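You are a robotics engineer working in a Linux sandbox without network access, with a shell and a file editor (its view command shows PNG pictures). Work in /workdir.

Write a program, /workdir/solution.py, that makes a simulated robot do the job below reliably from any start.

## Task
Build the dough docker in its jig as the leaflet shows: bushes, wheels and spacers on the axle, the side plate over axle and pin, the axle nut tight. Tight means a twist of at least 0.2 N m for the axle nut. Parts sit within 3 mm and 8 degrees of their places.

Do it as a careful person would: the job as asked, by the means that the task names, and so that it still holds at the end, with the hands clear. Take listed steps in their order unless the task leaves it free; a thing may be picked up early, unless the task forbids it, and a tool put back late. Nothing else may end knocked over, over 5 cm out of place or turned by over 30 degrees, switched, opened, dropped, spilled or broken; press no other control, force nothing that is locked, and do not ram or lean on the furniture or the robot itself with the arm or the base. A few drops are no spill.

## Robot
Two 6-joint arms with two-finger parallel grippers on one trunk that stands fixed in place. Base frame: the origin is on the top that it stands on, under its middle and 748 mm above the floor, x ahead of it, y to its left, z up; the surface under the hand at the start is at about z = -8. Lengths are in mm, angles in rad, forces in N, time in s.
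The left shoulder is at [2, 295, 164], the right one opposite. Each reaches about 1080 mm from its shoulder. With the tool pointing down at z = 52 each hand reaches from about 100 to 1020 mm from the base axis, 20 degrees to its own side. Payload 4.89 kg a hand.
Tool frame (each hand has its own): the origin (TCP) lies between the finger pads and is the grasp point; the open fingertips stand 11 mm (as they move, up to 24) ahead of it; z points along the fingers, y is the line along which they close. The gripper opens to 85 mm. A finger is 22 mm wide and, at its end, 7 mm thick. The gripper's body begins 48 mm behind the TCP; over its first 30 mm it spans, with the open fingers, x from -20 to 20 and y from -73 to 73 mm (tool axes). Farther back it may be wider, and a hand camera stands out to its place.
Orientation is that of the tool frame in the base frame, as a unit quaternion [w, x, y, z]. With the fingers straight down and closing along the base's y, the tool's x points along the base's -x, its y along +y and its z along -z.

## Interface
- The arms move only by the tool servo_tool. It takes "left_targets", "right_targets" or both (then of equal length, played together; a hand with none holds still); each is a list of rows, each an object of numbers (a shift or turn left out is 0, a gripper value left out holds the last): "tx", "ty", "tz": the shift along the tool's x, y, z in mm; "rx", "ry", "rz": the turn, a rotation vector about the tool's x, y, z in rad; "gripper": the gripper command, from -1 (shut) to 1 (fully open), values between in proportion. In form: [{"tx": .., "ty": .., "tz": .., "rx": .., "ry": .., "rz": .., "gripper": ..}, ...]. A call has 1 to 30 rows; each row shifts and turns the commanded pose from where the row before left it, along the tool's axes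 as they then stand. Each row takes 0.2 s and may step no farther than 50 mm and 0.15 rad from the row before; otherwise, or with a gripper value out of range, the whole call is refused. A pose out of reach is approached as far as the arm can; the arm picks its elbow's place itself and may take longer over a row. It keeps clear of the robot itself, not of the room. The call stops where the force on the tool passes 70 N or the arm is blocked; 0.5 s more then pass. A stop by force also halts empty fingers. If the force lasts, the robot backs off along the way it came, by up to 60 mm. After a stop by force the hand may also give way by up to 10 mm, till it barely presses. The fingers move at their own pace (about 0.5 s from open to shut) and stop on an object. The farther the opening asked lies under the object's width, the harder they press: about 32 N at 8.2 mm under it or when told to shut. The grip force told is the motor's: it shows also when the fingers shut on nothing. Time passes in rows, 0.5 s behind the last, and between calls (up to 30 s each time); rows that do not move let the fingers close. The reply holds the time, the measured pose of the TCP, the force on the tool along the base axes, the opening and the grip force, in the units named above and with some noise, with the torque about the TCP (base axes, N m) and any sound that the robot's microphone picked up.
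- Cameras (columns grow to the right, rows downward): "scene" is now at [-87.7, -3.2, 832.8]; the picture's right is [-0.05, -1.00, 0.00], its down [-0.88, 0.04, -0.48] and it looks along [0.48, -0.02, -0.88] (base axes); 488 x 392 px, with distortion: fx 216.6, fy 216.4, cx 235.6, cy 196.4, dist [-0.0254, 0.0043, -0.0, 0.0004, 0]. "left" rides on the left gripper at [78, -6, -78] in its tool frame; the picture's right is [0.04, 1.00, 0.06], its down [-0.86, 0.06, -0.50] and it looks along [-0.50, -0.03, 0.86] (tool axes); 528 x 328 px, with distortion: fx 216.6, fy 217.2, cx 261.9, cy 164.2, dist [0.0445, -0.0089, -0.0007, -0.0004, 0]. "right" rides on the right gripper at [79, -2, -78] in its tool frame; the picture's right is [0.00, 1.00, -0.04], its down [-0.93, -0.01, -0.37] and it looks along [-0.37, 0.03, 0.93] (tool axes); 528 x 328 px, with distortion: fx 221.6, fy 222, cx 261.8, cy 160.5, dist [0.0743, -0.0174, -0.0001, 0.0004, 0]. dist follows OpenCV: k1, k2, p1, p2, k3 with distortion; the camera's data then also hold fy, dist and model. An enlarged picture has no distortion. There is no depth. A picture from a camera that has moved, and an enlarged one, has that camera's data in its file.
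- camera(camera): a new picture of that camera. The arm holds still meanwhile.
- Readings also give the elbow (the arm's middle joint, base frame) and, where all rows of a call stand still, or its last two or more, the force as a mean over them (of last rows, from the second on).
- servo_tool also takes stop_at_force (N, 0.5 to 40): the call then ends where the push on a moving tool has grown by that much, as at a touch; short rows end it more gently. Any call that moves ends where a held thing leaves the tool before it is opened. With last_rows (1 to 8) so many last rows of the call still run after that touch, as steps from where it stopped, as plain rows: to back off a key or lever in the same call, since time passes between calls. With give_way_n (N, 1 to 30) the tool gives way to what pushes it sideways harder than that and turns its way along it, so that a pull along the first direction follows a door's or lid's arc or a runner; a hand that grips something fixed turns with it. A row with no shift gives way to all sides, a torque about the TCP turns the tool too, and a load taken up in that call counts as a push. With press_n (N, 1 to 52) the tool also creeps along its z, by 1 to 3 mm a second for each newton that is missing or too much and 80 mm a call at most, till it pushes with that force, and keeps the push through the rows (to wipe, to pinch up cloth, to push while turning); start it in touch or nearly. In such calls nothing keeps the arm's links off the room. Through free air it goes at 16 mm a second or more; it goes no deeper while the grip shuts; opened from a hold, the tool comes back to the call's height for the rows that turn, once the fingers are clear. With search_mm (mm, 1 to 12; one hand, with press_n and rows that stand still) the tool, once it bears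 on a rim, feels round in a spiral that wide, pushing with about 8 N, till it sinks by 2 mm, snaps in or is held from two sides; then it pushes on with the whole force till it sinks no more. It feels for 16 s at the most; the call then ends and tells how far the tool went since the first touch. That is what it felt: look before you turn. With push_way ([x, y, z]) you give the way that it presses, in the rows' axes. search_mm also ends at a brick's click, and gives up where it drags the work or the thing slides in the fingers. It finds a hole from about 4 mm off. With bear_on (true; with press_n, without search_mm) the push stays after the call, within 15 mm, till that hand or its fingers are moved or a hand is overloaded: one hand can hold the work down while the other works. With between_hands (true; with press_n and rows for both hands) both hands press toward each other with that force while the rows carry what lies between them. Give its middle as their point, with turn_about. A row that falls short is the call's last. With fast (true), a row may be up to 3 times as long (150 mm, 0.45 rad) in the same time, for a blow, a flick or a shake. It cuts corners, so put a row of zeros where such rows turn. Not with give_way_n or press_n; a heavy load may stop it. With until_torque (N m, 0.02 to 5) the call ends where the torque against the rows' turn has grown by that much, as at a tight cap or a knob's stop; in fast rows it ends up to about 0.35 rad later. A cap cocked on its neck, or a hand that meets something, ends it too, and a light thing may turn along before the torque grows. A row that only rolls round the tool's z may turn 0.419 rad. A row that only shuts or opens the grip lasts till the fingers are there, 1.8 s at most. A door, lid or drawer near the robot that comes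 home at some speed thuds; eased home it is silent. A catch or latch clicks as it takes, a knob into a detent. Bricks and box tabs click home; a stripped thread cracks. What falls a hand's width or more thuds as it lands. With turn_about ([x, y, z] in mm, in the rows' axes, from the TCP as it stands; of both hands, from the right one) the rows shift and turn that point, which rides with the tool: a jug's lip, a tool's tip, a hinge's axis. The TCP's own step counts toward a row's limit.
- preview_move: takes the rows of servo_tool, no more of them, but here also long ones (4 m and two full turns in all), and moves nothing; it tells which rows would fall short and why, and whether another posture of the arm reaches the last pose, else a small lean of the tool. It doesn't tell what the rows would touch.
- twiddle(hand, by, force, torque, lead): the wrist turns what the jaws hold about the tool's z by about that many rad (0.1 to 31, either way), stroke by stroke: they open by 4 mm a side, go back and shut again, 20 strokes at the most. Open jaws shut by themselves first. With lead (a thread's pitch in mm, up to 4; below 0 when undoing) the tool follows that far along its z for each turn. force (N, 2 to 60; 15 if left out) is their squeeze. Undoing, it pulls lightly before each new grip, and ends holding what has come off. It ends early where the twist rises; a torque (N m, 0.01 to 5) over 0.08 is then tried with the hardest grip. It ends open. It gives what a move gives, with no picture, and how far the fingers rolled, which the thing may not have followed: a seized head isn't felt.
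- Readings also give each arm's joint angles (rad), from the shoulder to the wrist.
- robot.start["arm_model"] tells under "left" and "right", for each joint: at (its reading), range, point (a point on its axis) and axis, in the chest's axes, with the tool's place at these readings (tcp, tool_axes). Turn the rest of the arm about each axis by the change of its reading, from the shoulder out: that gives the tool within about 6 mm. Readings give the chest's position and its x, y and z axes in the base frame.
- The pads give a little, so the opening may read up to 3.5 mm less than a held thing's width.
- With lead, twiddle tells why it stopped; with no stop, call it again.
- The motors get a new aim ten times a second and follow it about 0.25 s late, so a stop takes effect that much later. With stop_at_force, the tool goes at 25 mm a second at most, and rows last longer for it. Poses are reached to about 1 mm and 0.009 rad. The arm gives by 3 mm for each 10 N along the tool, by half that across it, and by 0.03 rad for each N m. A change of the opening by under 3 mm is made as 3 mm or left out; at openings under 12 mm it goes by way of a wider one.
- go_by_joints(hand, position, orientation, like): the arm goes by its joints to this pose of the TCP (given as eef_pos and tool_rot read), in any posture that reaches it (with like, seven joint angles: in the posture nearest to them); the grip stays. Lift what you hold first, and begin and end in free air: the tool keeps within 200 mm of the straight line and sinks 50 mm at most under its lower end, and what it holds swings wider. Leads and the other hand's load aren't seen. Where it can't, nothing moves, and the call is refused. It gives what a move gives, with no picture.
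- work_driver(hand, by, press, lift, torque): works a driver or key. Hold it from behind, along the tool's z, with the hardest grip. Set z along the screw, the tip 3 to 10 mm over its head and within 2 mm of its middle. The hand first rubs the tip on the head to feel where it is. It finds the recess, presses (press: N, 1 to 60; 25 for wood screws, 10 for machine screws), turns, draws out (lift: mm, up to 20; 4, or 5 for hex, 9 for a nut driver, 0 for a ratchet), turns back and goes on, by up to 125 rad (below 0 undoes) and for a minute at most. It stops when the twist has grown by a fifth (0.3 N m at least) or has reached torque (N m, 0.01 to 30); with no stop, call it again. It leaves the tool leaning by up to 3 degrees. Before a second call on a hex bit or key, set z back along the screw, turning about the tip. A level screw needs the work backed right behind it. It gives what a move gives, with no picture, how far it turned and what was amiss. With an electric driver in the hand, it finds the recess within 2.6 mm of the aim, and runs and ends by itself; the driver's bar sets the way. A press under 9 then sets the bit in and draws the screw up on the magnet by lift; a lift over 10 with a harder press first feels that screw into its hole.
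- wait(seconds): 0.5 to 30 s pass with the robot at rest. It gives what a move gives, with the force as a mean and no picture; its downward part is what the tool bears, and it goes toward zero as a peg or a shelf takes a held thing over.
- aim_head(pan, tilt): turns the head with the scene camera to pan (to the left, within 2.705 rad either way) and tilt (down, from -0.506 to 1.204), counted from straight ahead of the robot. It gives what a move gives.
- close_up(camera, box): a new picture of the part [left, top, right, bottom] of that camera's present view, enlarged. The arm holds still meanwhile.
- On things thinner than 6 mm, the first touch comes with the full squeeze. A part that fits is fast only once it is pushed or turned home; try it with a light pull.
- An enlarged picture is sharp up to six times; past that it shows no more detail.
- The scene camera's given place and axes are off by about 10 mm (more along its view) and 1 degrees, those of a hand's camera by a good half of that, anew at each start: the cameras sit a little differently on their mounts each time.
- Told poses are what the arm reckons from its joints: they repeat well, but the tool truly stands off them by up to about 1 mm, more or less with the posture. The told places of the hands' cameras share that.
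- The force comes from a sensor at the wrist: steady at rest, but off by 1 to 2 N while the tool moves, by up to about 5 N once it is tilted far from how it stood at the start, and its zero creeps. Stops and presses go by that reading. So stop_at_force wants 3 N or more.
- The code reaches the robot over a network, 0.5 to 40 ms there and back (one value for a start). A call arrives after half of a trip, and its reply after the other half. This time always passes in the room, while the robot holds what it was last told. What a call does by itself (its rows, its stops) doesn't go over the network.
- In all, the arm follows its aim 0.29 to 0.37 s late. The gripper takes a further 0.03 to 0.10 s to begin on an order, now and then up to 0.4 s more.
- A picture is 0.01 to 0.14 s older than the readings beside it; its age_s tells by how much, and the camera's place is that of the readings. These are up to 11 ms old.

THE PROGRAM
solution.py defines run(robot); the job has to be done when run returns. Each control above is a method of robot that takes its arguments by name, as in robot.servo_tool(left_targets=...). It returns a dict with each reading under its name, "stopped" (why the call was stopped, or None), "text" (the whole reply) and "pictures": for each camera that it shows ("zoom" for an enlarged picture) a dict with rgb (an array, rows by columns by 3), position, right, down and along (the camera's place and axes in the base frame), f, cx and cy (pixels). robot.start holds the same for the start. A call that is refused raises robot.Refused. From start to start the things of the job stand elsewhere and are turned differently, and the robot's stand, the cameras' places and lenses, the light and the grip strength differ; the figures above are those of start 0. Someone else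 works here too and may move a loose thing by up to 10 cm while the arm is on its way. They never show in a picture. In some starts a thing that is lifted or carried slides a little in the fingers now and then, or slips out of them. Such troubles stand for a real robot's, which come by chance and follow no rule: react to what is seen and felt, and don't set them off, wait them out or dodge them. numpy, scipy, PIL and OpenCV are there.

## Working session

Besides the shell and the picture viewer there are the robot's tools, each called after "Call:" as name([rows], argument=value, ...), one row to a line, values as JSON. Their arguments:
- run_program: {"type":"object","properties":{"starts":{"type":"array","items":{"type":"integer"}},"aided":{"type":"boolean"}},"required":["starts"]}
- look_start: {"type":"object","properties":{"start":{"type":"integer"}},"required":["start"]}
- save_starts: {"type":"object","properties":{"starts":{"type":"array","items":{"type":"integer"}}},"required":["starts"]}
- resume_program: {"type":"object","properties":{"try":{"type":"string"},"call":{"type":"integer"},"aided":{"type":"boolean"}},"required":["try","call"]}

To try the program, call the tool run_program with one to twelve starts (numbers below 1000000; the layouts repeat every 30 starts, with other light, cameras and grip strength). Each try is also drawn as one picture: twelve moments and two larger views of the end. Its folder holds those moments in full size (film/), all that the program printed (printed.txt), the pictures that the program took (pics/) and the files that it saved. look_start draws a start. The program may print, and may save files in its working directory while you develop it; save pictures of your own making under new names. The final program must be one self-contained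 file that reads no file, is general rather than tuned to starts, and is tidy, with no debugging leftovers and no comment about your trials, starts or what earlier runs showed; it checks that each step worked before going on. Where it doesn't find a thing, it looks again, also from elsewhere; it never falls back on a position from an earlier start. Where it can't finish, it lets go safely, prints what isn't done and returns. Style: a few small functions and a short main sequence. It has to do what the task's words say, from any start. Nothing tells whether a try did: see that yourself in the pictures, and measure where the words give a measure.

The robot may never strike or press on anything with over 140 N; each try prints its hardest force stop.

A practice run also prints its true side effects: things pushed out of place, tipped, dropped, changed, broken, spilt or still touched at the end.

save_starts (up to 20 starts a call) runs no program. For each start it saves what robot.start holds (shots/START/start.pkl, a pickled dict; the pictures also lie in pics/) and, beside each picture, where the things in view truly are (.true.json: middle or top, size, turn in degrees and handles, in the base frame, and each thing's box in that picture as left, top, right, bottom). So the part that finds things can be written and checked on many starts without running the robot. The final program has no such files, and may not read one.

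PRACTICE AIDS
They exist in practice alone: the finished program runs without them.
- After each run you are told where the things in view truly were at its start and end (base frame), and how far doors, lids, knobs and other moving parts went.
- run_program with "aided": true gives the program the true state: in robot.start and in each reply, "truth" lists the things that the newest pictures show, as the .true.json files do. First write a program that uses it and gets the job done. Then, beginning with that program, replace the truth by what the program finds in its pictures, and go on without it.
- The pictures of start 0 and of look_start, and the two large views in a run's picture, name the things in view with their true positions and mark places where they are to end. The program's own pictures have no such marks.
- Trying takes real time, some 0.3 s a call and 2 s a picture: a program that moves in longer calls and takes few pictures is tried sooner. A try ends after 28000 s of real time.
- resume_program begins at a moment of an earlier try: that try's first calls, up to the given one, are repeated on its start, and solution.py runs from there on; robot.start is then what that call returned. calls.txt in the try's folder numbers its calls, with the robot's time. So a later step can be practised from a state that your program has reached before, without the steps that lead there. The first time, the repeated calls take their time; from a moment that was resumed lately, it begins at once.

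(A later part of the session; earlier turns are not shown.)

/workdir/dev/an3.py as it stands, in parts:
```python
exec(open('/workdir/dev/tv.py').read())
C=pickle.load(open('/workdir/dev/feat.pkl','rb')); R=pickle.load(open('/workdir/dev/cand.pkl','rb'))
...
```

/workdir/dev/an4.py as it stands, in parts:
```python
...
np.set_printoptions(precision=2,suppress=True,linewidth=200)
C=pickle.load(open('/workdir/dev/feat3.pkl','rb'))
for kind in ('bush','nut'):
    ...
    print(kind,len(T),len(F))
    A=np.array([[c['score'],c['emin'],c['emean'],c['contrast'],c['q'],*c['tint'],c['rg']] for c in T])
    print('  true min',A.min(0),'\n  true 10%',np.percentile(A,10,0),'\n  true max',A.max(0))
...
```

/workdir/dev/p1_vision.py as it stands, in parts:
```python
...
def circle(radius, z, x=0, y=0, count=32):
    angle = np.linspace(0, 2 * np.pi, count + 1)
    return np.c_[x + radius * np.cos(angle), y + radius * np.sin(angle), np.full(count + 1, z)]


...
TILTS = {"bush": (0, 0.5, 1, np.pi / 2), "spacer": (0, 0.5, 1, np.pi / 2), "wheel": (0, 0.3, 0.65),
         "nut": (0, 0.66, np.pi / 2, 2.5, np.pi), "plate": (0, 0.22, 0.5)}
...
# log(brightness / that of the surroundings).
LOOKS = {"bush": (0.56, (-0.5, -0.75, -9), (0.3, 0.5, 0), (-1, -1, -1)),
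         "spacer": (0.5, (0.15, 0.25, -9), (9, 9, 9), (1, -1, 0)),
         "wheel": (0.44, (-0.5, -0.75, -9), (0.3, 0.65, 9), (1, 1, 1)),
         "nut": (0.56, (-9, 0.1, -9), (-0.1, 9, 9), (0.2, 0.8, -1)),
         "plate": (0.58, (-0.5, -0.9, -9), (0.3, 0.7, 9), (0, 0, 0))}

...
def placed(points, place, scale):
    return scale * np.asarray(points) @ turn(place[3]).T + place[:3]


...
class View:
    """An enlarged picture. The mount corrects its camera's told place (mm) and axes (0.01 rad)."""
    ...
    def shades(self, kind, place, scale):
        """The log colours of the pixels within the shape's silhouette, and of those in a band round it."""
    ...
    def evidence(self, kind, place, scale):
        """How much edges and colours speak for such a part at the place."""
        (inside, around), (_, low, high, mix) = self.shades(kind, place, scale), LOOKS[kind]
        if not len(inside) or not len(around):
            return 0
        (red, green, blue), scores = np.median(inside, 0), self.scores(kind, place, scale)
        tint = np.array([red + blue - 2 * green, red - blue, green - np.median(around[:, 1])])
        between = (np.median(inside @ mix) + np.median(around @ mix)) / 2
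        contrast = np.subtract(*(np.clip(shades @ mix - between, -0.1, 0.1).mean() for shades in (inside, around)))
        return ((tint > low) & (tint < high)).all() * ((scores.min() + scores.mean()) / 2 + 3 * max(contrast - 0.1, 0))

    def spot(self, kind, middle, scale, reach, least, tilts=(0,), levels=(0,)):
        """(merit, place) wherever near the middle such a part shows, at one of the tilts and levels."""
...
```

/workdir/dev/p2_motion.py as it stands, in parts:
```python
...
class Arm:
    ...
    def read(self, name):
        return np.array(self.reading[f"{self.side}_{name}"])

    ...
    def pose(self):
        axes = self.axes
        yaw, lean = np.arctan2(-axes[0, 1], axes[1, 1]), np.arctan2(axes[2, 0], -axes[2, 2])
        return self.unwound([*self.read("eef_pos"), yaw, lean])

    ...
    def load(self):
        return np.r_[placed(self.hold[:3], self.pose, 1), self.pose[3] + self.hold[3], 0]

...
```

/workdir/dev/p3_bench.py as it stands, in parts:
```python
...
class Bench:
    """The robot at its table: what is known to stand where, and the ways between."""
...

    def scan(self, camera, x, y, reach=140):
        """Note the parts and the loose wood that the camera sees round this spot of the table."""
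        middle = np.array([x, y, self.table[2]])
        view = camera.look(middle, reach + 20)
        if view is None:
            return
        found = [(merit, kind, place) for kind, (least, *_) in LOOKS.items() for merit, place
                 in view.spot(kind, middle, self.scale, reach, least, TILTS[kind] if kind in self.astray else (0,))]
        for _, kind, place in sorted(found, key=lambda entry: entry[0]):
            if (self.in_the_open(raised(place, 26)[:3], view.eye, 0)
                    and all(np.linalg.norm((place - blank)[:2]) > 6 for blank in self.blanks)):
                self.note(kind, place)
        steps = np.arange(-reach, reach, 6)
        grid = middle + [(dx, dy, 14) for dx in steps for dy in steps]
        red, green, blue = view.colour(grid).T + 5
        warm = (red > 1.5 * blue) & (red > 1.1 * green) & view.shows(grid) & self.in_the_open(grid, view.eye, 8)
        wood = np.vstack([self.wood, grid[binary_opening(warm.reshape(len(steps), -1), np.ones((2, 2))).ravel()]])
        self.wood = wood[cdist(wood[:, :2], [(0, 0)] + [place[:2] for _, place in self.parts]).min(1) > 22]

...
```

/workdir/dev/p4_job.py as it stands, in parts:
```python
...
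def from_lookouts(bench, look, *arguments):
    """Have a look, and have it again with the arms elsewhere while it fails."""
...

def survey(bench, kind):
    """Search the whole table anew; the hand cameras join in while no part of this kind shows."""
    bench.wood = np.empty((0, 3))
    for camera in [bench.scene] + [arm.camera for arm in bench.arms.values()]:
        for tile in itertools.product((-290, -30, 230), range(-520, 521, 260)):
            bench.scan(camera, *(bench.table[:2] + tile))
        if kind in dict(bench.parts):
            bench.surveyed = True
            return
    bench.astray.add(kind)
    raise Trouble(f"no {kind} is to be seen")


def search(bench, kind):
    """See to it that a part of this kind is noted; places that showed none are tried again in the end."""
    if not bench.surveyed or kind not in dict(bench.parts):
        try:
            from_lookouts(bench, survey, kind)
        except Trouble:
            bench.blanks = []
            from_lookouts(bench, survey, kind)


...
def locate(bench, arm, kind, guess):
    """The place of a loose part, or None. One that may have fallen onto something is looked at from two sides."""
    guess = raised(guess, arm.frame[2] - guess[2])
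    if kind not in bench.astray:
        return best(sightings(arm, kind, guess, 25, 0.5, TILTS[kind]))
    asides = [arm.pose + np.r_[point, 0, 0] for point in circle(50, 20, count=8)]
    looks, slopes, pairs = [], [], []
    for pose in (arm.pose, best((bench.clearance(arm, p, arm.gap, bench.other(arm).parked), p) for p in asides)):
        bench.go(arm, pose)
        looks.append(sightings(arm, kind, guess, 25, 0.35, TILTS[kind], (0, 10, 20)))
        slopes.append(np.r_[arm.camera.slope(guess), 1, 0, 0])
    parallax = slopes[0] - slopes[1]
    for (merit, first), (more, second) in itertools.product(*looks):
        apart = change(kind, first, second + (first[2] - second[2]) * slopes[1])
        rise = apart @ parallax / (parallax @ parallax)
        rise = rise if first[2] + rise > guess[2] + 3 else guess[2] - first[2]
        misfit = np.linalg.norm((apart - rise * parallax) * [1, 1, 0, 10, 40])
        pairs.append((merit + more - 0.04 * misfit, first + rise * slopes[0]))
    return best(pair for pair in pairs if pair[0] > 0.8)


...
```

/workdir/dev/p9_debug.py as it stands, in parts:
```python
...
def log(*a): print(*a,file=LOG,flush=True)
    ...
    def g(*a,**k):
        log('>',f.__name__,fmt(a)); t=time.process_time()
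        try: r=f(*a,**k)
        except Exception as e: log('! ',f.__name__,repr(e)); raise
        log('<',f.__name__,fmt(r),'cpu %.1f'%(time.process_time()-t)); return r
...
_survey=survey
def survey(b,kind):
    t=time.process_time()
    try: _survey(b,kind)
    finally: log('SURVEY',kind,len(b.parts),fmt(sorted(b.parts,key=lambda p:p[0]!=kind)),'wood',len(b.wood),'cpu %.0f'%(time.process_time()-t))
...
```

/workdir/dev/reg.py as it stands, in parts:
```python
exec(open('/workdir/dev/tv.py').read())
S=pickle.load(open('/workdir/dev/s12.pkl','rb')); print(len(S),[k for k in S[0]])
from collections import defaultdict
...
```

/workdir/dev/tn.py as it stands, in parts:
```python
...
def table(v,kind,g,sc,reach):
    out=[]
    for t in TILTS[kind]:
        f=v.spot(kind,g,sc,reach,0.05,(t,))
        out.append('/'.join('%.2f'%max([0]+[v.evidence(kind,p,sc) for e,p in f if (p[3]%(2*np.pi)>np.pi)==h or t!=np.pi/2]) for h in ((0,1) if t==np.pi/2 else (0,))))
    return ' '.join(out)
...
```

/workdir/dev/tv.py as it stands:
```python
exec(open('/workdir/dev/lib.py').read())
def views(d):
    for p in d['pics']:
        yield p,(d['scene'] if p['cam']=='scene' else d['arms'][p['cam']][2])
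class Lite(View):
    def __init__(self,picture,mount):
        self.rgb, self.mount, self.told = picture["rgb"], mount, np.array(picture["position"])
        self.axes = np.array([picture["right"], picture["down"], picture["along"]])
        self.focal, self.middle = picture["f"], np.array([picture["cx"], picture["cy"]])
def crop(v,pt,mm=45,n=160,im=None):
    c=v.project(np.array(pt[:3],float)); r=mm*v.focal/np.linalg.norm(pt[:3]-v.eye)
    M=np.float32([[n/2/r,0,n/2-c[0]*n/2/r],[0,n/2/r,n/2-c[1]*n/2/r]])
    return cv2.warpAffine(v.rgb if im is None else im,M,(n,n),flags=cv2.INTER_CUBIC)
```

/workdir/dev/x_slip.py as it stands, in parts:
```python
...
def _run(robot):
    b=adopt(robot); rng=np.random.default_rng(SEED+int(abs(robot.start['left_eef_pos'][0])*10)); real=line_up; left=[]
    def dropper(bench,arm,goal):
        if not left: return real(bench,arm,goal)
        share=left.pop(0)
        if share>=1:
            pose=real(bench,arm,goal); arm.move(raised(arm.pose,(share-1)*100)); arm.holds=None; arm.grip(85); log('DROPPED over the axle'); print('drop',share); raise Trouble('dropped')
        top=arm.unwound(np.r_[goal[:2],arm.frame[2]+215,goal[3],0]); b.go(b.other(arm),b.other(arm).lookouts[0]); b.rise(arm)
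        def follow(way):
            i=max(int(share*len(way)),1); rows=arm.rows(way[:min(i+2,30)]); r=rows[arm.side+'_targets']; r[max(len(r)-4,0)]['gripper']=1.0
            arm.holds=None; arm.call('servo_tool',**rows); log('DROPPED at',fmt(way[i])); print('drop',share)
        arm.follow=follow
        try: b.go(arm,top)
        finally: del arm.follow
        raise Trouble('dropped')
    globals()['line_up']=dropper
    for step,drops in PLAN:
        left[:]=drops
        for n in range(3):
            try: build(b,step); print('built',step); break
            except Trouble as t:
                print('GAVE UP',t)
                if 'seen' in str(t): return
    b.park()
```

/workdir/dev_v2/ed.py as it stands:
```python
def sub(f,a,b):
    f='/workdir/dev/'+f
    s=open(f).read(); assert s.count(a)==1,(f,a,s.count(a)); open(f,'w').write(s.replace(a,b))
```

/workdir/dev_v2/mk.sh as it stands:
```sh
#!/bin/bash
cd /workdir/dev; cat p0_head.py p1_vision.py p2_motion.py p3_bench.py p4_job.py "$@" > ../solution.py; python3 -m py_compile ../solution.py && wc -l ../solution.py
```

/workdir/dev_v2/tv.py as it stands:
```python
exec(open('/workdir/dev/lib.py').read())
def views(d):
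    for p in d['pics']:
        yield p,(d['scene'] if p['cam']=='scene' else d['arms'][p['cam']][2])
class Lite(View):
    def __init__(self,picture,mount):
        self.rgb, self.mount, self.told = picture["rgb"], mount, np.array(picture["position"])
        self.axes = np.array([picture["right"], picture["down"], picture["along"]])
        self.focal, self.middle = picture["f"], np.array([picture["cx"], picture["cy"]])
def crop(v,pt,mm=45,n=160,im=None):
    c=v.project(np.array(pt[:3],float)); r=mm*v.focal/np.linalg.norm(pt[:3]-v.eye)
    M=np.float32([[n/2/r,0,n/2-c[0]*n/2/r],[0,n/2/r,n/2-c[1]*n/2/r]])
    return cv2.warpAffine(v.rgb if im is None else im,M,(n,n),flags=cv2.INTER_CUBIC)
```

```bash
cd /workdir/dev; cat > an5.py <<'EOF'
exec(open('/workdir/dev/tv.py').read())
S=pickle.load(open('/workdir/dev/s12.pkl','rb'))
from collections import defaultdict
G=defaultdict(list)
for s in S:
    if s['found'] is None: continue
    v=View(s['pic'],s['mount']); g=np.r_[s['guess'][:4],0]; place=np.r_[s['found'][:4],0]; kind=s['kind']
    cat='held' if s['holds'] else 'table' if g[2]<3 else 'seat'
    (inside, around), (_, low, high, mix) = v.shades(kind, place, s['scale']), LOOKS[kind]
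    red, green, blue = np.median(inside, 0)
    between = (np.median(inside @ mix) + np.median(around @ mix)) / 2
    G[kind,cat].append([red + blue - 2 * green, red - blue, green - np.median(around[:, 1]),np.subtract(*(np.clip(x @ mix - between, -0.1, 0.1).mean() for x in (inside, around)))])
for k in sorted(G): A=np.array(G[k]); print(k,len(A),A.min(0),A.max(0))
C=pickle.load(open('/workdir/dev/feat3.pkl','rb'))
for kind in TILTS:
    A=np.array([[*c['tint'],c['contrast'],c['score']] for c in C if c['kind']==kind and c['dist']<12 and c['score']>.5]); print(kind,'scan',len(A),A.min(0),A.max(0))
EOF
python3 an5.py
```

```text
('bush', 'held') 10 [-0.19 -0.29 -1.26  0.13] [-0.06 -0.06 -1.05  0.14]
('bush', 'seat') 10 [-0.14 -0.44 -1.22  0.12] [ 0.02  0.07 -0.75  0.14]
('bush', 'table') 12 [-0.17 -0.46 -1.01  0.16] [-0.05  0.02 -0.64  0.2 ]
('nut', 'held') 3 [-0.69  1.02 -0.37  0.16] [-0.35  1.2  -0.18  0.19]
('nut', 'seat') 2 [-0.62  0.95 -0.38  0.16] [-0.28  1.08 -0.13  0.18]
('nut', 'table') 25 [-0.62  0.36 -0.39  0.14] [-0.27  1.05  0.6   0.19]
('plate', 'held') 5 [-0.1   0.03 -0.16  0.  ] [-0.03  0.42  0.3   0.  ]
('plate', 'seat') 5 [-0.1   0.04 -0.05  0.  ] [-0.02  0.4   0.14  0.  ]
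('plate', 'table') 8 [-0.18 -0.45 -0.01  0.  ] [0.02 0.06 0.57 0.  ]
('spacer', 'held') 20 [ 0.35  0.66 -1.11  0.12] [ 0.81  1.08 -0.77  0.16]
('spacer', 'seat') 20 [ 0.38  0.53 -1.05  0.13] [ 0.8   1.11 -0.72  0.16]
('spacer', 'table') 27 [ 0.43  0.59 -1.13  0.13] [ 1.13  1.67 -0.17  0.18]
('wheel', 'held') 26 [-0.16 -0.25 -0.24 -0.03] [0.09 0.28 0.27 0.09]
('wheel', 'seat') 25 [-0.13 -0.39  0.06  0.03] [0.06 0.34 0.57 0.15]
('wheel', 'table') 32 [-0.14 -0.3   0.25  0.08] [0.06 0.34 0.89 0.16]
bush scan 22 [-0.32 -0.17 -1.1   0.13  0.75] [-0.09  0.15 -0.68  0.19  1.06]
spacer scan 46 [ 0.17  0.54 -1.06  0.12  0.82] [ 1.    1.46 -0.37  0.18  1.16]
wheel scan 58 [-0.18 -0.04  0.48  0.09  0.62] [-0.05  0.22  0.83  0.16  0.97]
nut scan 13 [-0.79  0.45 -0.49  0.13  0.53] [-0.38  1.16  0.52  0.18  1.11]
plate scan 15 [-0.12 -0.22  0.05  0.    0.73] [-0.02  0.12  0.77  0.    0.95]
```

```bash
cd /workdir/dev; cat ed.py; cat > /tmp/e.py <<'EOF'
import sys; sys.path.insert(0,'/workdir/dev')
from ed import sub
sub('p0_head.py' if 'LOOKS' in open('p0_head.py').read() else 'p1_vision.py','''LOOKS = {"bush": (0.56, (-0.5, -0.75, -9), (0.3, 0.5, 0), (-1, -1, -1)),
         "spacer": (0.5, (0.15, 0.25, -9), (9, 9, 9), (1, -1, 0)),
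         "wheel": (0.44, (-0.5, -0.75, -9), (0.3, 0.65, 9), (1, 1, 1)),
         "nut": (0.56, (-9, 0.1, -9), (-0.1, 9, 9), (0.2, 0.8, -1)),
         "plate": (0.58, (-0.5, -0.9, -9), (0.3, 0.7, 9), (0, 0, 0))}''','''LOOKS = {"bush": (0.76, (-0.5, -0.75, -9), (0.3, 0.35, -0.25), (-1, -1, -1)),
         "spacer": (0.58, (0.1, 0.25, -9), (9, 9, 9), (1, -1, 0)),
         "wheel": (0.54, (-0.5, -0.75, -9), (0.3, 0.65, 9), (1, 1, 1)),
         "nut": (0.78, (-9, 0.2, -9), (-0.15, 9, 9), (0.2, 0.8, -1)),
         "plate": (0.64, (-0.5, -0.9, -9), (0.3, 0.7, 9), (0, 0, 0))}''')
sub('p1_vision.py','/ 2 + 3 * max(contrast','/ 2 + 4 * max(contrast')
sub('p3_bench.py','''        found = [(merit, kind, place) for kind, (least, *_) in LOOKS.items() for merit, place
                 in view.spot(kind, middle, self.scale, reach, least, TILTS[kind] if kind in self.astray else (0,))]''',
'''        found = [(merit, kind, place) for kind, (least, *_) in LOOKS.items()
                 for merit, place in view.spot(kind, middle, self.scale, reach, least - 0.2 * (kind == missed),
                                               TILTS[kind] if kind in self.astray else (0,))]''')
sub('p3_bench.py','''    def scan(self, camera, x, y, reach=140):
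        """Note the parts and the loose wood that the camera sees round this spot of the table."""''',
'''    def scan(self, camera, x, y, reach=140, missed=None):
        """Note the parts and the loose wood seen round this spot. For a missed kind, less evidence will do."""''')
sub('p4_job.py','''def survey(bench, kind):''','''def survey(bench, kind, missed=None):''')
sub('p4_job.py','''            bench.scan(camera, *(bench.table[:2] + tile))''','''            bench.scan(camera, *(bench.table[:2] + tile), missed=missed)''')
sub('p4_job.py','''    """See to it that a part of this kind is noted; places that showed none are tried again in the end."""''',
'''    """See to it that a part of this kind is noted; in the end, doubtful places will do."""''')
sub('p4_job.py','''            bench.blanks = []
            from_lookouts(bench, survey, kind)''','''            bench.blanks = []
            from_lookouts(bench, survey, kind, kind)''')
sub('p9_debug.py','''def survey(b,kind):
    t=time.process_time()
    try: _survey(b,kind)''','''def survey(b,kind,*a):
    t=time.process_time()
    try: _survey(b,kind,*a)''')
EOF
python3 /tmp/e.py; cat > plan.py <<'EOF'
SEED=1; PLAN=[(12,[0.3])]
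EOF
./mk.sh p9_debug.py x_slip.py plan.py; grep -n "" /workdir/runs/012_start1/calls.txt | sed -n 366,376p
```

```text
def sub(f,a,b):
    f='/workdir/dev/'+f
    s=open(f).read(); assert s.count(a)==1,(f,a,s.count(a)); open(f,'w').write(s.replace(a,b))
1233 ../solution.py
366:366 534.7 s servo_tool
367:367 536.2 s servo_tool
368:368 537.3 s servo_tool
369:369 537.3 s preview_move
370:370 538.3 s servo_tool
371:371 538.3 s close_up
372:372 539.1 s preview_move
373:373 542.8 s servo_tool
374:374 542.8 s preview_move
375:375 545.7 s servo_tool
376:376 546.7 s servo_tool
```

Call:
resume_program(try="012_start1", call=371, aided=true)

```text
start 1: the program crashed; ended at 538 s after 0 calls; force stops 0; side effects: none; picture: runs/014_start1/film.png
truly, at the start (base frame, mm): pin wheel middle [383.0, 175.0, 5.0], turned -147.0 degrees; spacer ring middle [201.0, -41.0, 3.0], turned -176.0 degrees; pin wheel middle [249.0, -151.0, 5.0], turned 42.0 degrees; spacer ring middle [459.0, -432.0, 3.0], turned -49.0 degrees; pin wheel middle [95.0, 165.0, 5.0], turned 80.0 degrees; spacer ring middle [352.0, -157.0, 3.0], turned -138.0 degrees; pin wheel middle [243.0, 337.0, 5.0], turned -177.0 degrees; spacer ring middle [216.0, 21.0, 3.0], turned -57.0 degrees; pin wheel middle [321.0, 53.0, 5.0], turned -175.0 degrees; end bush middle [383.0, -432.0, 3.0], turned -23.0 degrees; side plate middle [281.0, -391.0, 0.0], turned 36.0 degrees; axle nut middle [233.0, -293.0, 5.0], turned 6.0 degrees; docker frame middle [363.0, -62.0, 86.0], turned -86.0 degrees; leaflet middle [636.0, 2.0, 141.0], turned -77.0 degrees; wooden rest middle [452.0, -226.0, 5.0], turned -55.0 degrees
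truly, at the end (base frame, mm): end bush middle [280.0, -67.0, 138.0], turned 136.0 degrees; pin wheel middle [280.0, -67.0, 34.0], turned -151.0 degrees; pin wheel middle [280.0, -67.0, 80.0], turned 101.0 degrees; spacer ring middle [280.0, -67.0, 46.0], turned -47.0 degrees; pin wheel middle [280.0, -66.0, 126.0], turned 66.0 degrees; spacer ring middle [280.0, -67.0, 69.0], turned 174.0 degrees; pin wheel middle [280.0, -67.0, 103.0], turned -168.0 degrees; pin wheel middle [280.0, -67.0, 57.0], turned -169.0 degrees; side plate middle [305.0, -65.0, 147.0], turned -176.0 degrees; axle nut middle [233.0, -293.0, 5.0], turned 6.0 degrees; docker frame middle [364.0, -62.0, 86.0], turned -87.0 degrees; wooden rest middle [452.0, -226.0, 5.0], turned -55.0 degrees; leaflet middle [636.0, 2.0, 141.0], turned -77.0 degrees
Traceback (most recent call last):
  File "solution.py", line 1186, in run
    _run(spy)
    ~~~~^^^^^
  File "solution.py", line 1210, in _run
    b=adopt(robot); rng=np.random.default_rng(SEED+int(abs(robot.start['left_eef_pos'][0])*10)); real=line_up; left=[]
  File "solution.py", line 1198, in adopt
    b=Bench(robot); me=robot.start['pictures']['scene']['position']
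  File "solution.py", line 1166, in _i
    def _i(s,r): _init(s,r); BENCH.append(s)
                 ~~~~~^^^^^
  File "solution.py", line 569, in __init__
    self.arms = {side: Arm(robot, side) for side in SIDE}
                       ~~~^^^^^^^^^^^^^
  File "solution.py", line 431, in __init__
    self.camera = Camera(robot, side, self)
                  ~~~~~~^^^^^^^^^^^^^^^^^^^
  File "solution.py", line 338, in __init__
    self.mount, self.lens = np.zeros(6), robot.start["pictures"][name]
                                         ~~~~~~~~~~~~~~~~~~~~~~~^^^^^^
KeyError: 'left'

During handling of the above exception, another exception occurred:

Traceback (most recent call last):
  File "solution.py", line 1189, in run
    b=BENCH[0]
      ~~~~~^^^
IndexError: list index out of range
```

```bash
cd /workdir/dev; cat > /tmp/e.py <<'EOF'
import sys; sys.path.insert(0,'/workdir/dev')
from ed import sub
sub('x_slip.py','''    b=Bench(robot); me=''','''    pics={c:robot.camera(camera=c)['pictures'][c] for c in ('scene','left','right')}
    robot.start={'arm_model':pickle.load(open('/workdir/shots/0/start.pkl','rb'))['arm_model'],**robot.start,'pictures':pics}
    b=Bench(robot); me=''')
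EOF
python3 /tmp/e.py; ./mk.sh p9_debug.py x_slip.py plan.py
```

```text
1235 ../solution.py
```

Call:
resume_program(try="012_start1", call=371, aided=true)

```text
start 1: the program ran to its end; ended at 858 s after 92 calls; force stops 0; side effects: none; picture: runs/015_start1/film.png
truly, at the start (base frame, mm): pin wheel middle [383.0, 175.0, 5.0], turned -147.0 degrees; spacer ring middle [201.0, -41.0, 3.0], turned -176.0 degrees; pin wheel middle [249.0, -151.0, 5.0], turned 42.0 degrees; spacer ring middle [459.0, -432.0, 3.0], turned -49.0 degrees; pin wheel middle [95.0, 165.0, 5.0], turned 80.0 degrees; spacer ring middle [352.0, -157.0, 3.0], turned -138.0 degrees; pin wheel middle [243.0, 337.0, 5.0], turned -177.0 degrees; spacer ring middle [216.0, 21.0, 3.0], turned -57.0 degrees; pin wheel middle [321.0, 53.0, 5.0], turned -175.0 degrees; end bush middle [383.0, -432.0, 3.0], turned -23.0 degrees; side plate middle [281.0, -391.0, 0.0], turned 36.0 degrees; axle nut middle [233.0, -293.0, 5.0], turned 6.0 degrees; docker frame middle [363.0, -62.0, 86.0], turned -86.0 degrees; leaflet middle [636.0, 2.0, 141.0], turned -77.0 degrees; wooden rest middle [452.0, -226.0, 5.0], turned -55.0 degrees
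truly, at the end (base frame, mm): end bush middle [279.0, -66.0, 138.0], turned 136.0 degrees; pin wheel middle [279.0, -67.0, 34.0], turned -151.0 degrees; spacer ring middle [280.0, -67.0, 114.0], turned 151.0 degrees; pin wheel middle [279.0, -67.0, 80.0], turned 101.0 degrees; pin wheel middle [279.0, -66.0, 126.0], turned 67.0 degrees; pin wheel middle [279.0, -66.0, 103.0], turned -168.0 degrees; pin wheel middle [280.0, -67.0, 57.0], turned -169.0 degrees; side plate middle [304.0, -65.0, 147.0], turned -177.0 degrees; axle nut middle [279.0, -67.0, 156.0], turned -170.0 degrees; wooden rest middle [452.0, -226.0, 5.0], turned -55.0 degrees
drop 0.3
step 13: dropped
built 12
real 897 s, 92 calls, 37 pics
```

```bash
cd /workdir; cut -c1-230 runs/015_start1/log.txt | grep -v "^> \(take\|approach\)" | sed -e 's/ F \[[^]]*\]//' | head -120
```

```text
> build (12)
   6 servo l t543 15  [498.0, 399.9, 402.1] gap 36.8 0.0  
   7 servo l t544 1  [499.9, 399.9, 399.8] gap 36.8 0.0  
SURVEY nut 1 ((nut,[232.4 -292.2 -1.2 0.00 0.00])) wood 490 cpu 13
   24 servo r t561 11  [236.1, -290.7, 101.6] gap 30.0 0.1  
   25 servo r t562 1  [236.1, -290.7, 101.6] gap 39.2 0.0  
> locate (right,nut,[232.4 -292.2 -1.2 0.00 0.00])
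  SIGHT 26 nut [232.4 -292.2 -1.2 0.00 0.00] -> [0.3 -1.4 0.0 0.00 0.00] ev 1.14 [([233.0, -293.0, 5.0], 0)]
< locate [232.7 -293.6 -1.2 0.00 0.00] cpu 0.8
< approach (right,[232.7 -293.6 -1.2 0.00 0.00],[237.1 -292.1 28.6 0.31 0.30],24.7,38.7,False,0.3,0.0) cpu 1.6
   28 servo r t563 1  [236.8, -291.5, 91.3] gap 39.2 0.1  
   29 servo r t568 21 {'stop_at_force': 6} [238.0, -291.9, 27.8] gap 39.2 0.1  
   30 servo r t569 1  [238.1, -291.9, 27.7] gap 24.8 32.7  
< take None cpu 0.0
   31 servo r t571 3  [237.4, -291.6, 97.9] gap 24.8 32.9  
> free_spot ((right,[232.4 -292.2 -1.2 0.00 0.00],[236.8 -290.7 28.6 0.31 0.30],24.7,38.7,False,0.3,0.0))
< free_spot ([290.0 -240.0 -1.2 0.00 0.00],[294.5 -238.5 25.0 0.32 0.30]) cpu 2.9
   33 servo r t574 2  [294.4, -238.7, 97.0] gap 24.8 32.9  
   34 servo r t579 21 {'stop_at_force': 5} [296.0, -238.0, 35.5] gap 24.8 32.8  
   35 servo r t582 15 {'stop_at_force': 4} [295.2, -238.5, 28.2] gap 24.8 33.4 stopped in row 11 (right hand): the force on the tool changed by as much as was asked 
   36 servo r t583 1  [295.2, -238.5, 28.1] gap 36.8 0.2  
   37 servo r t584 3  [293.9, -238.3, 97.0] gap 36.8 0.0  
   39 servo r t587 4  [290.3, -240.2, 97.9] gap 36.8 0.0  
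   40 servo r t588 1  [290.4, -240.2, 97.9] gap 39.6 0.1  
> locate (right,nut,[290.0 -240.0 -1.2 0.00 0.00])
  SIGHT 41 nut [290.0 -240.0 -1.2 0.00 0.00] -> [-0.4 -0.5 0.0 0.00 0.00] ev 1.16 [([290.0, -240.0, 5.0], 0)]
< locate [289.6 -240.5 -1.2 0.00 0.00] cpu 0.7
< approach (right,[289.6 -240.5 -1.2 0.00 0.00],[289.6 -240.5 26.4 0.00 0.00],24.7,38.7,True,0.0,0.0) cpu 1.6
   43 servo r t589 1  [289.4, -240.4, 89.2] gap 39.6 0.0  
   44 servo r t594 21 {'stop_at_force': 6} [289.7, -240.7, 25.4] gap 39.6 0.1  
   45 servo r t595 1  [289.7, -240.7, 25.4] gap 24.4 32.5  
< take None cpu 0.0
   46 servo r t596 3  [288.9, -240.7, 95.9] gap 24.4 32.8  
   48 servo r t598 5  [287.3, -206.7, 213.5] gap 85.2 0.0  
DROPPED at [288.9 -240.7 213.8 0.00 -0.00]
   50 servo r t601 9  [501.9, -398.7, 400.3] gap 85.2 0.1  
SURVEY nut 1 ((nut,[289.6 -239.8 -1.2 0.00 0.00])) wood 497 cpu 36
   67 servo r t643 22  [290.2, -241.2, 96.5] gap 85.2 0.0  
   68 servo r t644 1  [290.3, -241.0, 96.3] gap 39.2 0.0  
> locate (right,nut,[289.6 -239.8 -1.2 0.00 0.00])
  SIGHT 69 nut [289.6 -239.8 -1.2 0.00 0.00] -> [0.4 -1.2 0.0 0.00 0.00] ev 1.19 [([290.0, -240.0, 5.0], 0)]
   71 servo r t647 2  [339.8, -241.5, 116.4] gap 39.2 0.1  
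  SIGHT 72 nut [289.6 -239.8 -1.2 0.00 0.00] -> [1.3 -1.2 0.0 0.00 0.00] ev 1.21 [([290.0, -240.0, 5.0], 0)]
< locate [290.0 -241.0 -1.2 0.00 0.00] cpu 4.0
< approach (right,[290.0 -241.0 -1.2 0.00 0.00],[290.0 -241.0 26.4 2.83 0.00],24.7,38.7,True,0.0,0.0) cpu 4.9
   74 servo r t650 2  [290.3, -241.1, 88.7] gap 39.2 0.2  
   75 servo r t655 21 {'stop_at_force': 6} [290.6, -241.2, 26.3] gap 39.2 0.0  
   76 servo r t656 1  [290.8, -241.1, 25.5] gap 24.4 33.0  
< take None cpu 0.0
> line_up (right,[280.2 -67.5 149.3 0.07 0.00])
   77 servo r t657 3  [290.3, -241.3, 95.4] gap 24.4 32.2  
   79 servo r t663 26  [280.7, -67.9, 211.8] gap 24.4 32.5  
  SIGHT 80 nut [281.5 -67.8 185.1 -2.76 0.00] -> [0.4 -0.1 0.0 0.00 0.00] ev 0.79 [([282.0, -67.0, 191.0], 1)]
   81 servo r t664 1  [278.6, -67.6, 193.2] gap 24.4 32.6  
< line_up [279.0 -67.4 176.0 0.06 0.00] cpu 0.1
> lower (right,[279.0 -67.4 176.0 0.06 0.00],8.8)
   82 servo r t667 10 {'stop_at_force': 9} [278.5, -67.2, 183.1] gap 24.4 31.8 stopped in row 10 (right hand): the force on the tool changed by as much as was asked 
< lower None cpu 0.0
> tighten (right)
   83 twidd r t730 0 {'hand': 'right', 'by': 20, 'lead': 1.0, 'torque': 0.35} [279.8, -67.6, 180.3] gap 36.8 0.0  ['fingers rolled: 17.802', 'strokes: 7']
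   84 twidd r t792 0 {'hand': 'right', 'by': 20, 'lead': 1.0, 'torque': 0.35} [279.3, -68.1, 177.8] gap 36.0 0.0  ['fingers rolled: 15.708', 'strokes: 6']
   85 twidd r t851 0 {'hand': 'right', 'by': 20, 'lead': 1.0, 'torque': 0.35} [279.5, -66.9, 175.6] gap 36.0 0.1 the twist at the wrist rose to the torque asked for ['fingers rolled: 10.577', 'strokes: 6']
< tighten None cpu 0.4
   86 servo r t852 1  [279.5, -66.8, 175.6] gap 48.0 0.1  
   87 servo r t853 2  [279.5, -66.7, 211.2] gap 48.0 0.1  
> height_on_axle (right,12)
   89 servo r t855 6  [260.6, -68.5, 203.3] gap 48.0 0.1  
  SIGHT 90 nut [280.2 -67.5 149.3 0.07 0.00] -> [-0.9 0.1 0.0 0.00 0.00] ev 0.84 [([279.0, -67.0, 156.0], 0)]
< height_on_axle 0 cpu 0.1
< build None cpu 61.4
   92 servo r t858 12  [500.1, -400.0, 399.8] gap 48.0 0.0  
FIX [356.0 -56.0 -1.2 0.04 0.00] {'back wall': ('[356.0 -56.0 -1.2 0.04 0.00]', 1), 'end wall': ('[356.0 -56.0 -5.0 -1.53 0.00]', 1), 'leaflet': ('[637.0 0.0 -1.2 0.23 0.00]', np.float64(1.06)), 'jig': ('[280.2 -67.3 -1.2 0.06 0.0
```

```bash
cd /workdir/dev; cat > /tmp/e.py <<'EOF'
import sys; sys.path.insert(0,'/workdir/dev')
from ed import sub
sub('x_slip.py','''r[max(len(r)-4,0)]['gripper']=1.0''','''r[max(len(r)-3,0)]['gripper']=1.0''')
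sub('x_slip.py','''        if not left: return real(bench,arm,goal)''','''        if not left and QUICK: raise KeyboardInterrupt
        if not left: return real(bench,arm,goal)''')
sub('x_slip.py','''            except Trouble as t:''','''            except KeyboardInterrupt: print('recovered'); return
            except Trouble as t:''')
EOF
python3 /tmp/e.py; echo "SEED=1; QUICK=1; PLAN=[(12,[0.5,0.8,0.95])]" > plan.py; ./mk.sh p9_debug.py x_slip.py plan.py
```

```text
1237 ../solution.py
```

Call:
resume_program(try="012_start1", call=371, aided=true)

```text
start 1: the program ran to its end; ended at 944 s after 260 calls; force stops 0; side effects: docker nut is still touched; picture: runs/016_start1/film.png
truly, at the start (base frame, mm): pin wheel middle [383.0, 175.0, 5.0], turned -147.0 degrees; spacer ring middle [201.0, -41.0, 3.0], turned -176.0 degrees; pin wheel middle [249.0, -151.0, 5.0], turned 42.0 degrees; spacer ring middle [459.0, -432.0, 3.0], turned -49.0 degrees; pin wheel middle [95.0, 165.0, 5.0], turned 80.0 degrees; spacer ring middle [352.0, -157.0, 3.0], turned -138.0 degrees; pin wheel middle [243.0, 337.0, 5.0], turned -177.0 degrees; spacer ring middle [216.0, 21.0, 3.0], turned -57.0 degrees; pin wheel middle [321.0, 53.0, 5.0], turned -175.0 degrees; end bush middle [383.0, -432.0, 3.0], turned -23.0 degrees; side plate middle [281.0, -391.0, 0.0], turned 36.0 degrees; axle nut middle [233.0, -293.0, 5.0], turned 6.0 degrees; docker frame middle [363.0, -62.0, 86.0], turned -86.0 degrees; leaflet middle [636.0, 2.0, 141.0], turned -77.0 degrees; wooden rest middle [452.0, -226.0, 5.0], turned -55.0 degrees
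truly, at the end (base frame, mm): end bush middle [280.0, -67.0, 138.0], turned 136.0 degrees; pin wheel middle [280.0, -67.0, 34.0], turned -151.0 degrees; spacer ring middle [281.0, -67.0, 114.0], turned 151.0 degrees; pin wheel middle [280.0, -67.0, 80.0], turned 101.0 degrees; pin wheel middle [280.0, -66.0, 126.0], turned 66.0 degrees; pin wheel middle [280.0, -67.0, 103.0], turned -168.0 degrees; pin wheel middle [280.0, -67.0, 57.0], turned -169.0 degrees; end bush middle [280.0, -66.0, 23.0], turned -23.0 degrees; side plate middle [305.0, -65.0, 147.0], turned -176.0 degrees; axle nut middle [282.0, -205.0, 5.0], turned -16.0 degrees; docker frame middle [364.0, -62.0, 86.0], turned -87.0 degrees; wooden rest middle [452.0, -226.0, 5.0], turned -55.0 degrees; leaflet middle [636.0, 2.0, 141.0], turned -77.0 degrees
drop 0.5
step 13: dropped
drop 0.8
step 13: dropped
drop 0.95
step 13: dropped
recovered
real 477 s, 260 calls, 101 pics
```

```bash
cd /workdir; cat > dev/lg2.sh <<'EOF'
#!/bin/bash
# very compact: only decisions, sights and stops
grep -v "^> \|^< \(take None\|lower\|build\|tighten\)\|^FIX" $1/log.txt | awk '!/^ +[0-9]+ servo/ || /stopped|blocked/' | sed -e 's/ servo / /; s/{.stop_at_force.: \([0-9]*\)}/f\1/; s/the force on the tool changed by as much as was asked/touch/; s/ (\(left\|right\) hand)//; s/ F \[[^]]*\]//; s/(the readings are from after the stop)//; s/ cpu.*//; s/stopped in row//; s/\.0\([],]\)/\1/g' | cut -c1-${2:-170}
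EOF
chmod +x dev/lg2.sh; dev/lg2.sh runs/016_start1 | tail -n +11
```

```text
  SIGHT 51 nut [280.2 -67.5 149.3 0.07 0.00] -> None 
  SIGHT 52 nut [280.2 -67.5 155.6 0.07 0.00] -> None 
  SIGHT 55 nut [280.2 -67.5 149.3 0.07 0.00] -> None 
  SIGHT 56 nut [280.2 -67.5 155.6 0.07 0.00] -> None 
  SIGHT 59 nut [280.2 -67.5 149.3 0.07 0.00] -> None 
  SIGHT 60 nut [280.2 -67.5 155.6 0.07 0.00] -> None 
< height_on_axle None
SURVEY nut 1 ((nut,[288.8 -232.3 -1.2 0.00 0.00])) wood 497
  SIGHT 81 nut [288.8 -232.3 -1.2 0.00 0.00] -> [0.4 -0.8 0.0 0.00 0.00] ev 1.20 [([289, -233, 5], 0)]
  SIGHT 84 nut [288.8 -232.3 -1.2 0.00 0.00] -> [0.9 -1.4 0.0 0.00 0.00] ev 1.19 [([289, -233, 5], 0)]
< locate [289.2 -233.1 -1.2 0.00 0.00]
< approach (right,[289.2 -233.1 -1.2 0.00 0.00],[289.2 -233.1 26.4 2.83 0.00],24.7,38.7,True,0,0.0)
DROPPED at [281.9 -98.1 213.8 0.58 -0.00]
  SIGHT 94 nut [280.2 -67.5 149.3 0.07 0.00] -> None 
  SIGHT 95 nut [280.2 -67.5 155.6 0.07 0.00] -> None 
  SIGHT 98 nut [280.2 -67.5 149.3 0.07 0.00] -> None 
  SIGHT 99 nut [280.2 -67.5 155.6 0.07 0.00] -> None 
  SIGHT 102 nut [280.2 -67.5 149.3 0.07 0.00] -> None 
  SIGHT 103 nut [280.2 -67.5 155.6 0.07 0.00] -> None 
< height_on_axle None
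SURVEY nut 1 ((nut,[289.9 -112.9 -1.2 0.00 0.00])) wood 486
  SIGHT 124 nut [289.9 -112.9 -1.2 0.00 0.00] -> [-6.9 0.3 20.0 0.00 3.14] ev 0.67 [([283, -111, 20], 0)]
  SIGHT 127 nut [289.9 -112.9 -1.2 0.00 0.00] -> [-7.0 -0.6 20.0 0.00 3.14] ev 0.53 [([283, -111, 20], 0)]
< locate [282.9 -108.4 14.6 0.00 3.14]
  SIGHT 131 nut [282.9 -108.4 -1.2 0.00 3.14] -> [-0.0 -8.0 20.0 0.00 0.00] ev 0.86 [([283, -111, 20], 0)]
  SIGHT 134 nut [282.9 -108.4 -1.2 0.00 3.14] -> [-0.4 -9.6 20.0 0.00 0.00] ev 0.76 [([283, -111, 20], 0)]
< locate [282.8 -110.1 11.5 0.00 0.00]
  SIGHT 138 nut [282.8 -110.1 -1.2 0.00 0.00] -> [0.0 -6.3 20.0 0.00 0.00] ev 0.84 [([283, -111, 20], 0)]
  SIGHT 141 nut [282.8 -110.1 -1.2 0.00 0.00] -> [-0.5 -8.4 20.0 0.00 0.00] ev 0.73 [([283, -111, 20], 0)]
< locate [282.8 -108.1 9.3 0.00 0.00]
< approach (right,[282.8 -108.1 9.3 0.00 0.00],[282.8 -116.3 39.2 1.57 -0.55],24.7,38.7,False,-0.5,0.0)
< free_spot ([350.0 -240.0 -1.2 -0.07 0.00],[349.4 -248.1 25.0 1.50 -0.55])
   150 r t762 15 f4 [349.8, -248.3, 24.6] gap 24.4 32.7  13: touch 
  SIGHT 156 nut [350.0 -240.0 -1.2 -0.07 0.00] -> [0.6 -3.6 0.0 0.00 0.00] ev 1.15 [([351, -243, 5], 0)]
  SIGHT 159 nut [350.0 -240.0 -1.2 -0.07 0.00] -> [1.2 -3.5 0.0 0.00 0.00] ev 1.15 [([351, -243, 5], 0)]
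< locate [350.6 -243.6 -1.2 0.00 0.00]
< approach (right,[350.6 -243.6 -1.2 0.00 0.00],[350.6 -243.6 26.4 -0.07 0.00],24.7,38.7,True,0,0.0)
DROPPED at [280.2 -67.5 213.8 0.07 0.00]
  SIGHT 169 nut [280.2 -67.5 149.3 0.07 0.00] -> None 
  SIGHT 170 nut [280.2 -67.5 155.6 0.07 0.00] -> None 
  SIGHT 173 nut [280.2 -67.5 149.3 0.07 0.00] -> None 
  SIGHT 174 nut [280.2 -67.5 155.6 0.07 0.00] -> None 
  SIGHT 177 nut [280.2 -67.5 149.3 0.07 0.00] -> None 
  SIGHT 178 nut [280.2 -67.5 155.6 0.07 0.00] -> None 
< height_on_axle None
SURVEY nut 1 ((nut,[331.7 -255.2 -1.2 0.00 3.14])) wood 499
  SIGHT 199 nut [331.7 -255.2 -1.2 0.00 3.14] -> [-0.1 -1.2 0.0 0.00 3.14] ev 0.95 [([332, -256, 5], 180)]
  SIGHT 202 nut [331.7 -255.2 -1.2 0.00 3.14] -> [0.1 -1.5 0.0 0.00 3.14] ev 1.10 [([332, -256, 5], 180)]
< locate [331.5 -256.4 -1.2 0.00 3.14]
< approach (right,[331.5 -256.4 -1.2 0.00 3.14],[324.9 -251.6 26.2 -0.63 -0.55],24.7,38.7,False,1,1.6)
< free_spot ([290.0 -240.0 -1.2 0.00 0.00],[300.0 -247.2 20.7 -0.63 1.02])
   211 r t863 14 f4 [299.6, -246.6, 20] gap 24.4 33.2  13: touch 
  SIGHT 219 nut [290.0 -240.0 -2.6 0.00 0.00] -> [-6.4 9.0 0.0 2.56 1.57] ev 0.93 [([285, -232, 10], 90)]
  SIGHT 222 nut [290.0 -240.0 -2.6 0.00 0.00] -> [-5.7 9.0 0.0 2.55 1.57] ev 0.87 [([285, -232, 10], 90)]
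< locate [283.6 -231.0 -2.6 2.56 1.57]
  SIGHT 228 nut [283.6 -231.0 -1.2 2.56 1.57] -> [-1.0 -0.4 0.0 2.56 1.57] ev 1.09 [([285, -232, 10], 90)]
  SIGHT 231 nut [283.6 -231.0 -1.2 2.56 1.57] -> [-1.5 -0.6 0.0 2.49 1.57] ev 1.11 [([285, -232, 10], 90)]
< locate [282.5 -231.4 -1.2 2.56 1.57]
< approach (right,[282.5 -231.4 -1.2 2.56 1.57],[275.7 -226.9 31.5 -0.59 -0.55],24.7,38.7,False,1,0.0)
< free_spot ([290.0 -210.0 -1.2 2.55 0.00],[300.2 -216.8 20.7 -0.59 1.02])
   240 r t917 15 f4 [300.5, -217.7, 19.7] gap 24.8 32.9  15: touch 
  SIGHT 246 nut [290.0 -210.0 -1.2 2.55 0.00] -> [-7.3 4.0 0.0 0.00 0.00] ev 1.13 [([283, -205, 5], 0)]
  SIGHT 249 nut [290.0 -210.0 -1.2 2.55 0.00] -> [-7.5 3.4 0.0 0.00 0.00] ev 1.13 [([283, -205, 5], 0)]
< locate [282.7 -206.0 -1.2 0.00 0.00]
  SIGHT 253 nut [282.7 -206.0 -1.2 0.00 0.00] -> [-0.6 -0.1 0.0 0.00 0.00] ev 1.13 [([283, -205, 5], 0)]
  SIGHT 256 nut [282.7 -206.0 -1.2 0.00 0.00] -> [-0.1 -0.3 0.0 0.00 0.00] ev 1.14 [([283, -205, 5], 0)]
< locate [282.2 -206.0 -1.2 0.00 0.00]
< approach (right,[282.2 -206.0 -1.2 0.00 0.00],[282.2 -206.0 26.4 0.00 0.00],24.7,38.7,True,0,0.0)
```

```bash
cd /workdir/dev; cat > /tmp/e.py <<'EOF'
import sys; sys.path.insert(0,'/workdir/dev')
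from ed import sub
sub('p4_job.py','''    asides = [arm.pose + np.r_[point, 0, 0] for point in circle(50, 20, count=8)]''',
'''    asides = [np.r_[placed([0, y, 10], arm.pose, 1), arm.pose[3:]] for y in (-55, 55)]''')
EOF
python3 /tmp/e.py; echo "SEED=1; QUICK=1; PLAN=[(11,[0.6,0.8,0.9,0.97,1.2])]" > plan.py; ./mk.sh p9_debug.py x_slip.py plan.py
```

```text
1237 ../solution.py
```

Call:
resume_program(try="012_start1", call=331, aided=true)

```text
start 1: the program ran to its end; ended at 3153 s after 1213 calls; force stops 0; side effects: none; picture: runs/017_start1/film.png
truly, at the start (base frame, mm): pin wheel middle [383.0, 175.0, 5.0], turned -147.0 degrees; spacer ring middle [201.0, -41.0, 3.0], turned -176.0 degrees; pin wheel middle [249.0, -151.0, 5.0], turned 42.0 degrees; spacer ring middle [459.0, -432.0, 3.0], turned -49.0 degrees; pin wheel middle [95.0, 165.0, 5.0], turned 80.0 degrees; spacer ring middle [352.0, -157.0, 3.0], turned -138.0 degrees; pin wheel middle [243.0, 337.0, 5.0], turned -177.0 degrees; spacer ring middle [216.0, 21.0, 3.0], turned -57.0 degrees; pin wheel middle [321.0, 53.0, 5.0], turned -175.0 degrees; end bush middle [383.0, -432.0, 3.0], turned -23.0 degrees; side plate middle [281.0, -391.0, 0.0], turned 36.0 degrees; axle nut middle [233.0, -293.0, 5.0], turned 6.0 degrees; docker frame middle [363.0, -62.0, 86.0], turned -86.0 degrees; leaflet middle [636.0, 2.0, 141.0], turned -77.0 degrees; wooden rest middle [452.0, -226.0, 5.0], turned -55.0 degrees
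truly, at the end (base frame, mm): end bush middle [280.0, -66.0, 138.0], turned 135.0 degrees; pin wheel middle [280.0, -67.0, 34.0], turned -151.0 degrees; pin wheel middle [280.0, -66.0, 80.0], turned 111.0 degrees; pin wheel middle [280.0, -66.0, 126.0], turned 73.0 degrees; pin wheel middle [280.0, -66.0, 103.0], turned -164.0 degrees; pin wheel middle [280.0, -67.0, 57.0], turned -169.0 degrees; side plate middle [305.0, -66.0, 147.0], turned 3.0 degrees; axle nut middle [233.0, -293.0, 5.0], turned 6.0 degrees; wooden rest middle [452.0, -226.0, 5.0], turned -55.0 degrees
drop 0.6
step 12: dropped
step 12: the fingers missed the plate
drop 0.8
step 12: dropped
drop 0.9
step 12: dropped
step 12: the fingers missed the plate
drop 0.97
step 12: dropped
step 12: something is in the way at the plate
step 12: something is in the way at the plate
step 12: something is in the way at the plate
step 12: something is in the way at the plate
step 12: something is in the way at the plate
step 12: something is in the way at the plate
step 12: something is in the way at the plate
step 12: something is in the way at the plate
step 12: something is in the way at the plate
step 12: something is in the way at the plate
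step 12: something is in the way at the plate
step 12: something is in the way at the plate
step 12: something is in the way at the plate
step 12: something is in the way at the plate
step 12: something is in the way at the plate
step 12: something is in the way at the plate
step 12: something is in the way at the plate
step 12: something is in the way at the plate
step 12: something is in the way at the plate
step 12: something is in the way at the plate
step 12: something is in the way at the plate
step 12: something is in the way at the plate
step 12: something is in the way at the plate
step 12: something is in the way at the plate
step 12: something is in the way at the plate
step 12: something is in the way at the plate
step 12: something is in the way at the plate
step 12: something is in the way at the plate
step 12: something is in the way at the plate
step 12: something is in the way at the plate
GAVE UP the plate could not be fitted
drop 1.2
step 12: dropped
built 11
real 3414 s, 1213 calls, 687 pics
```

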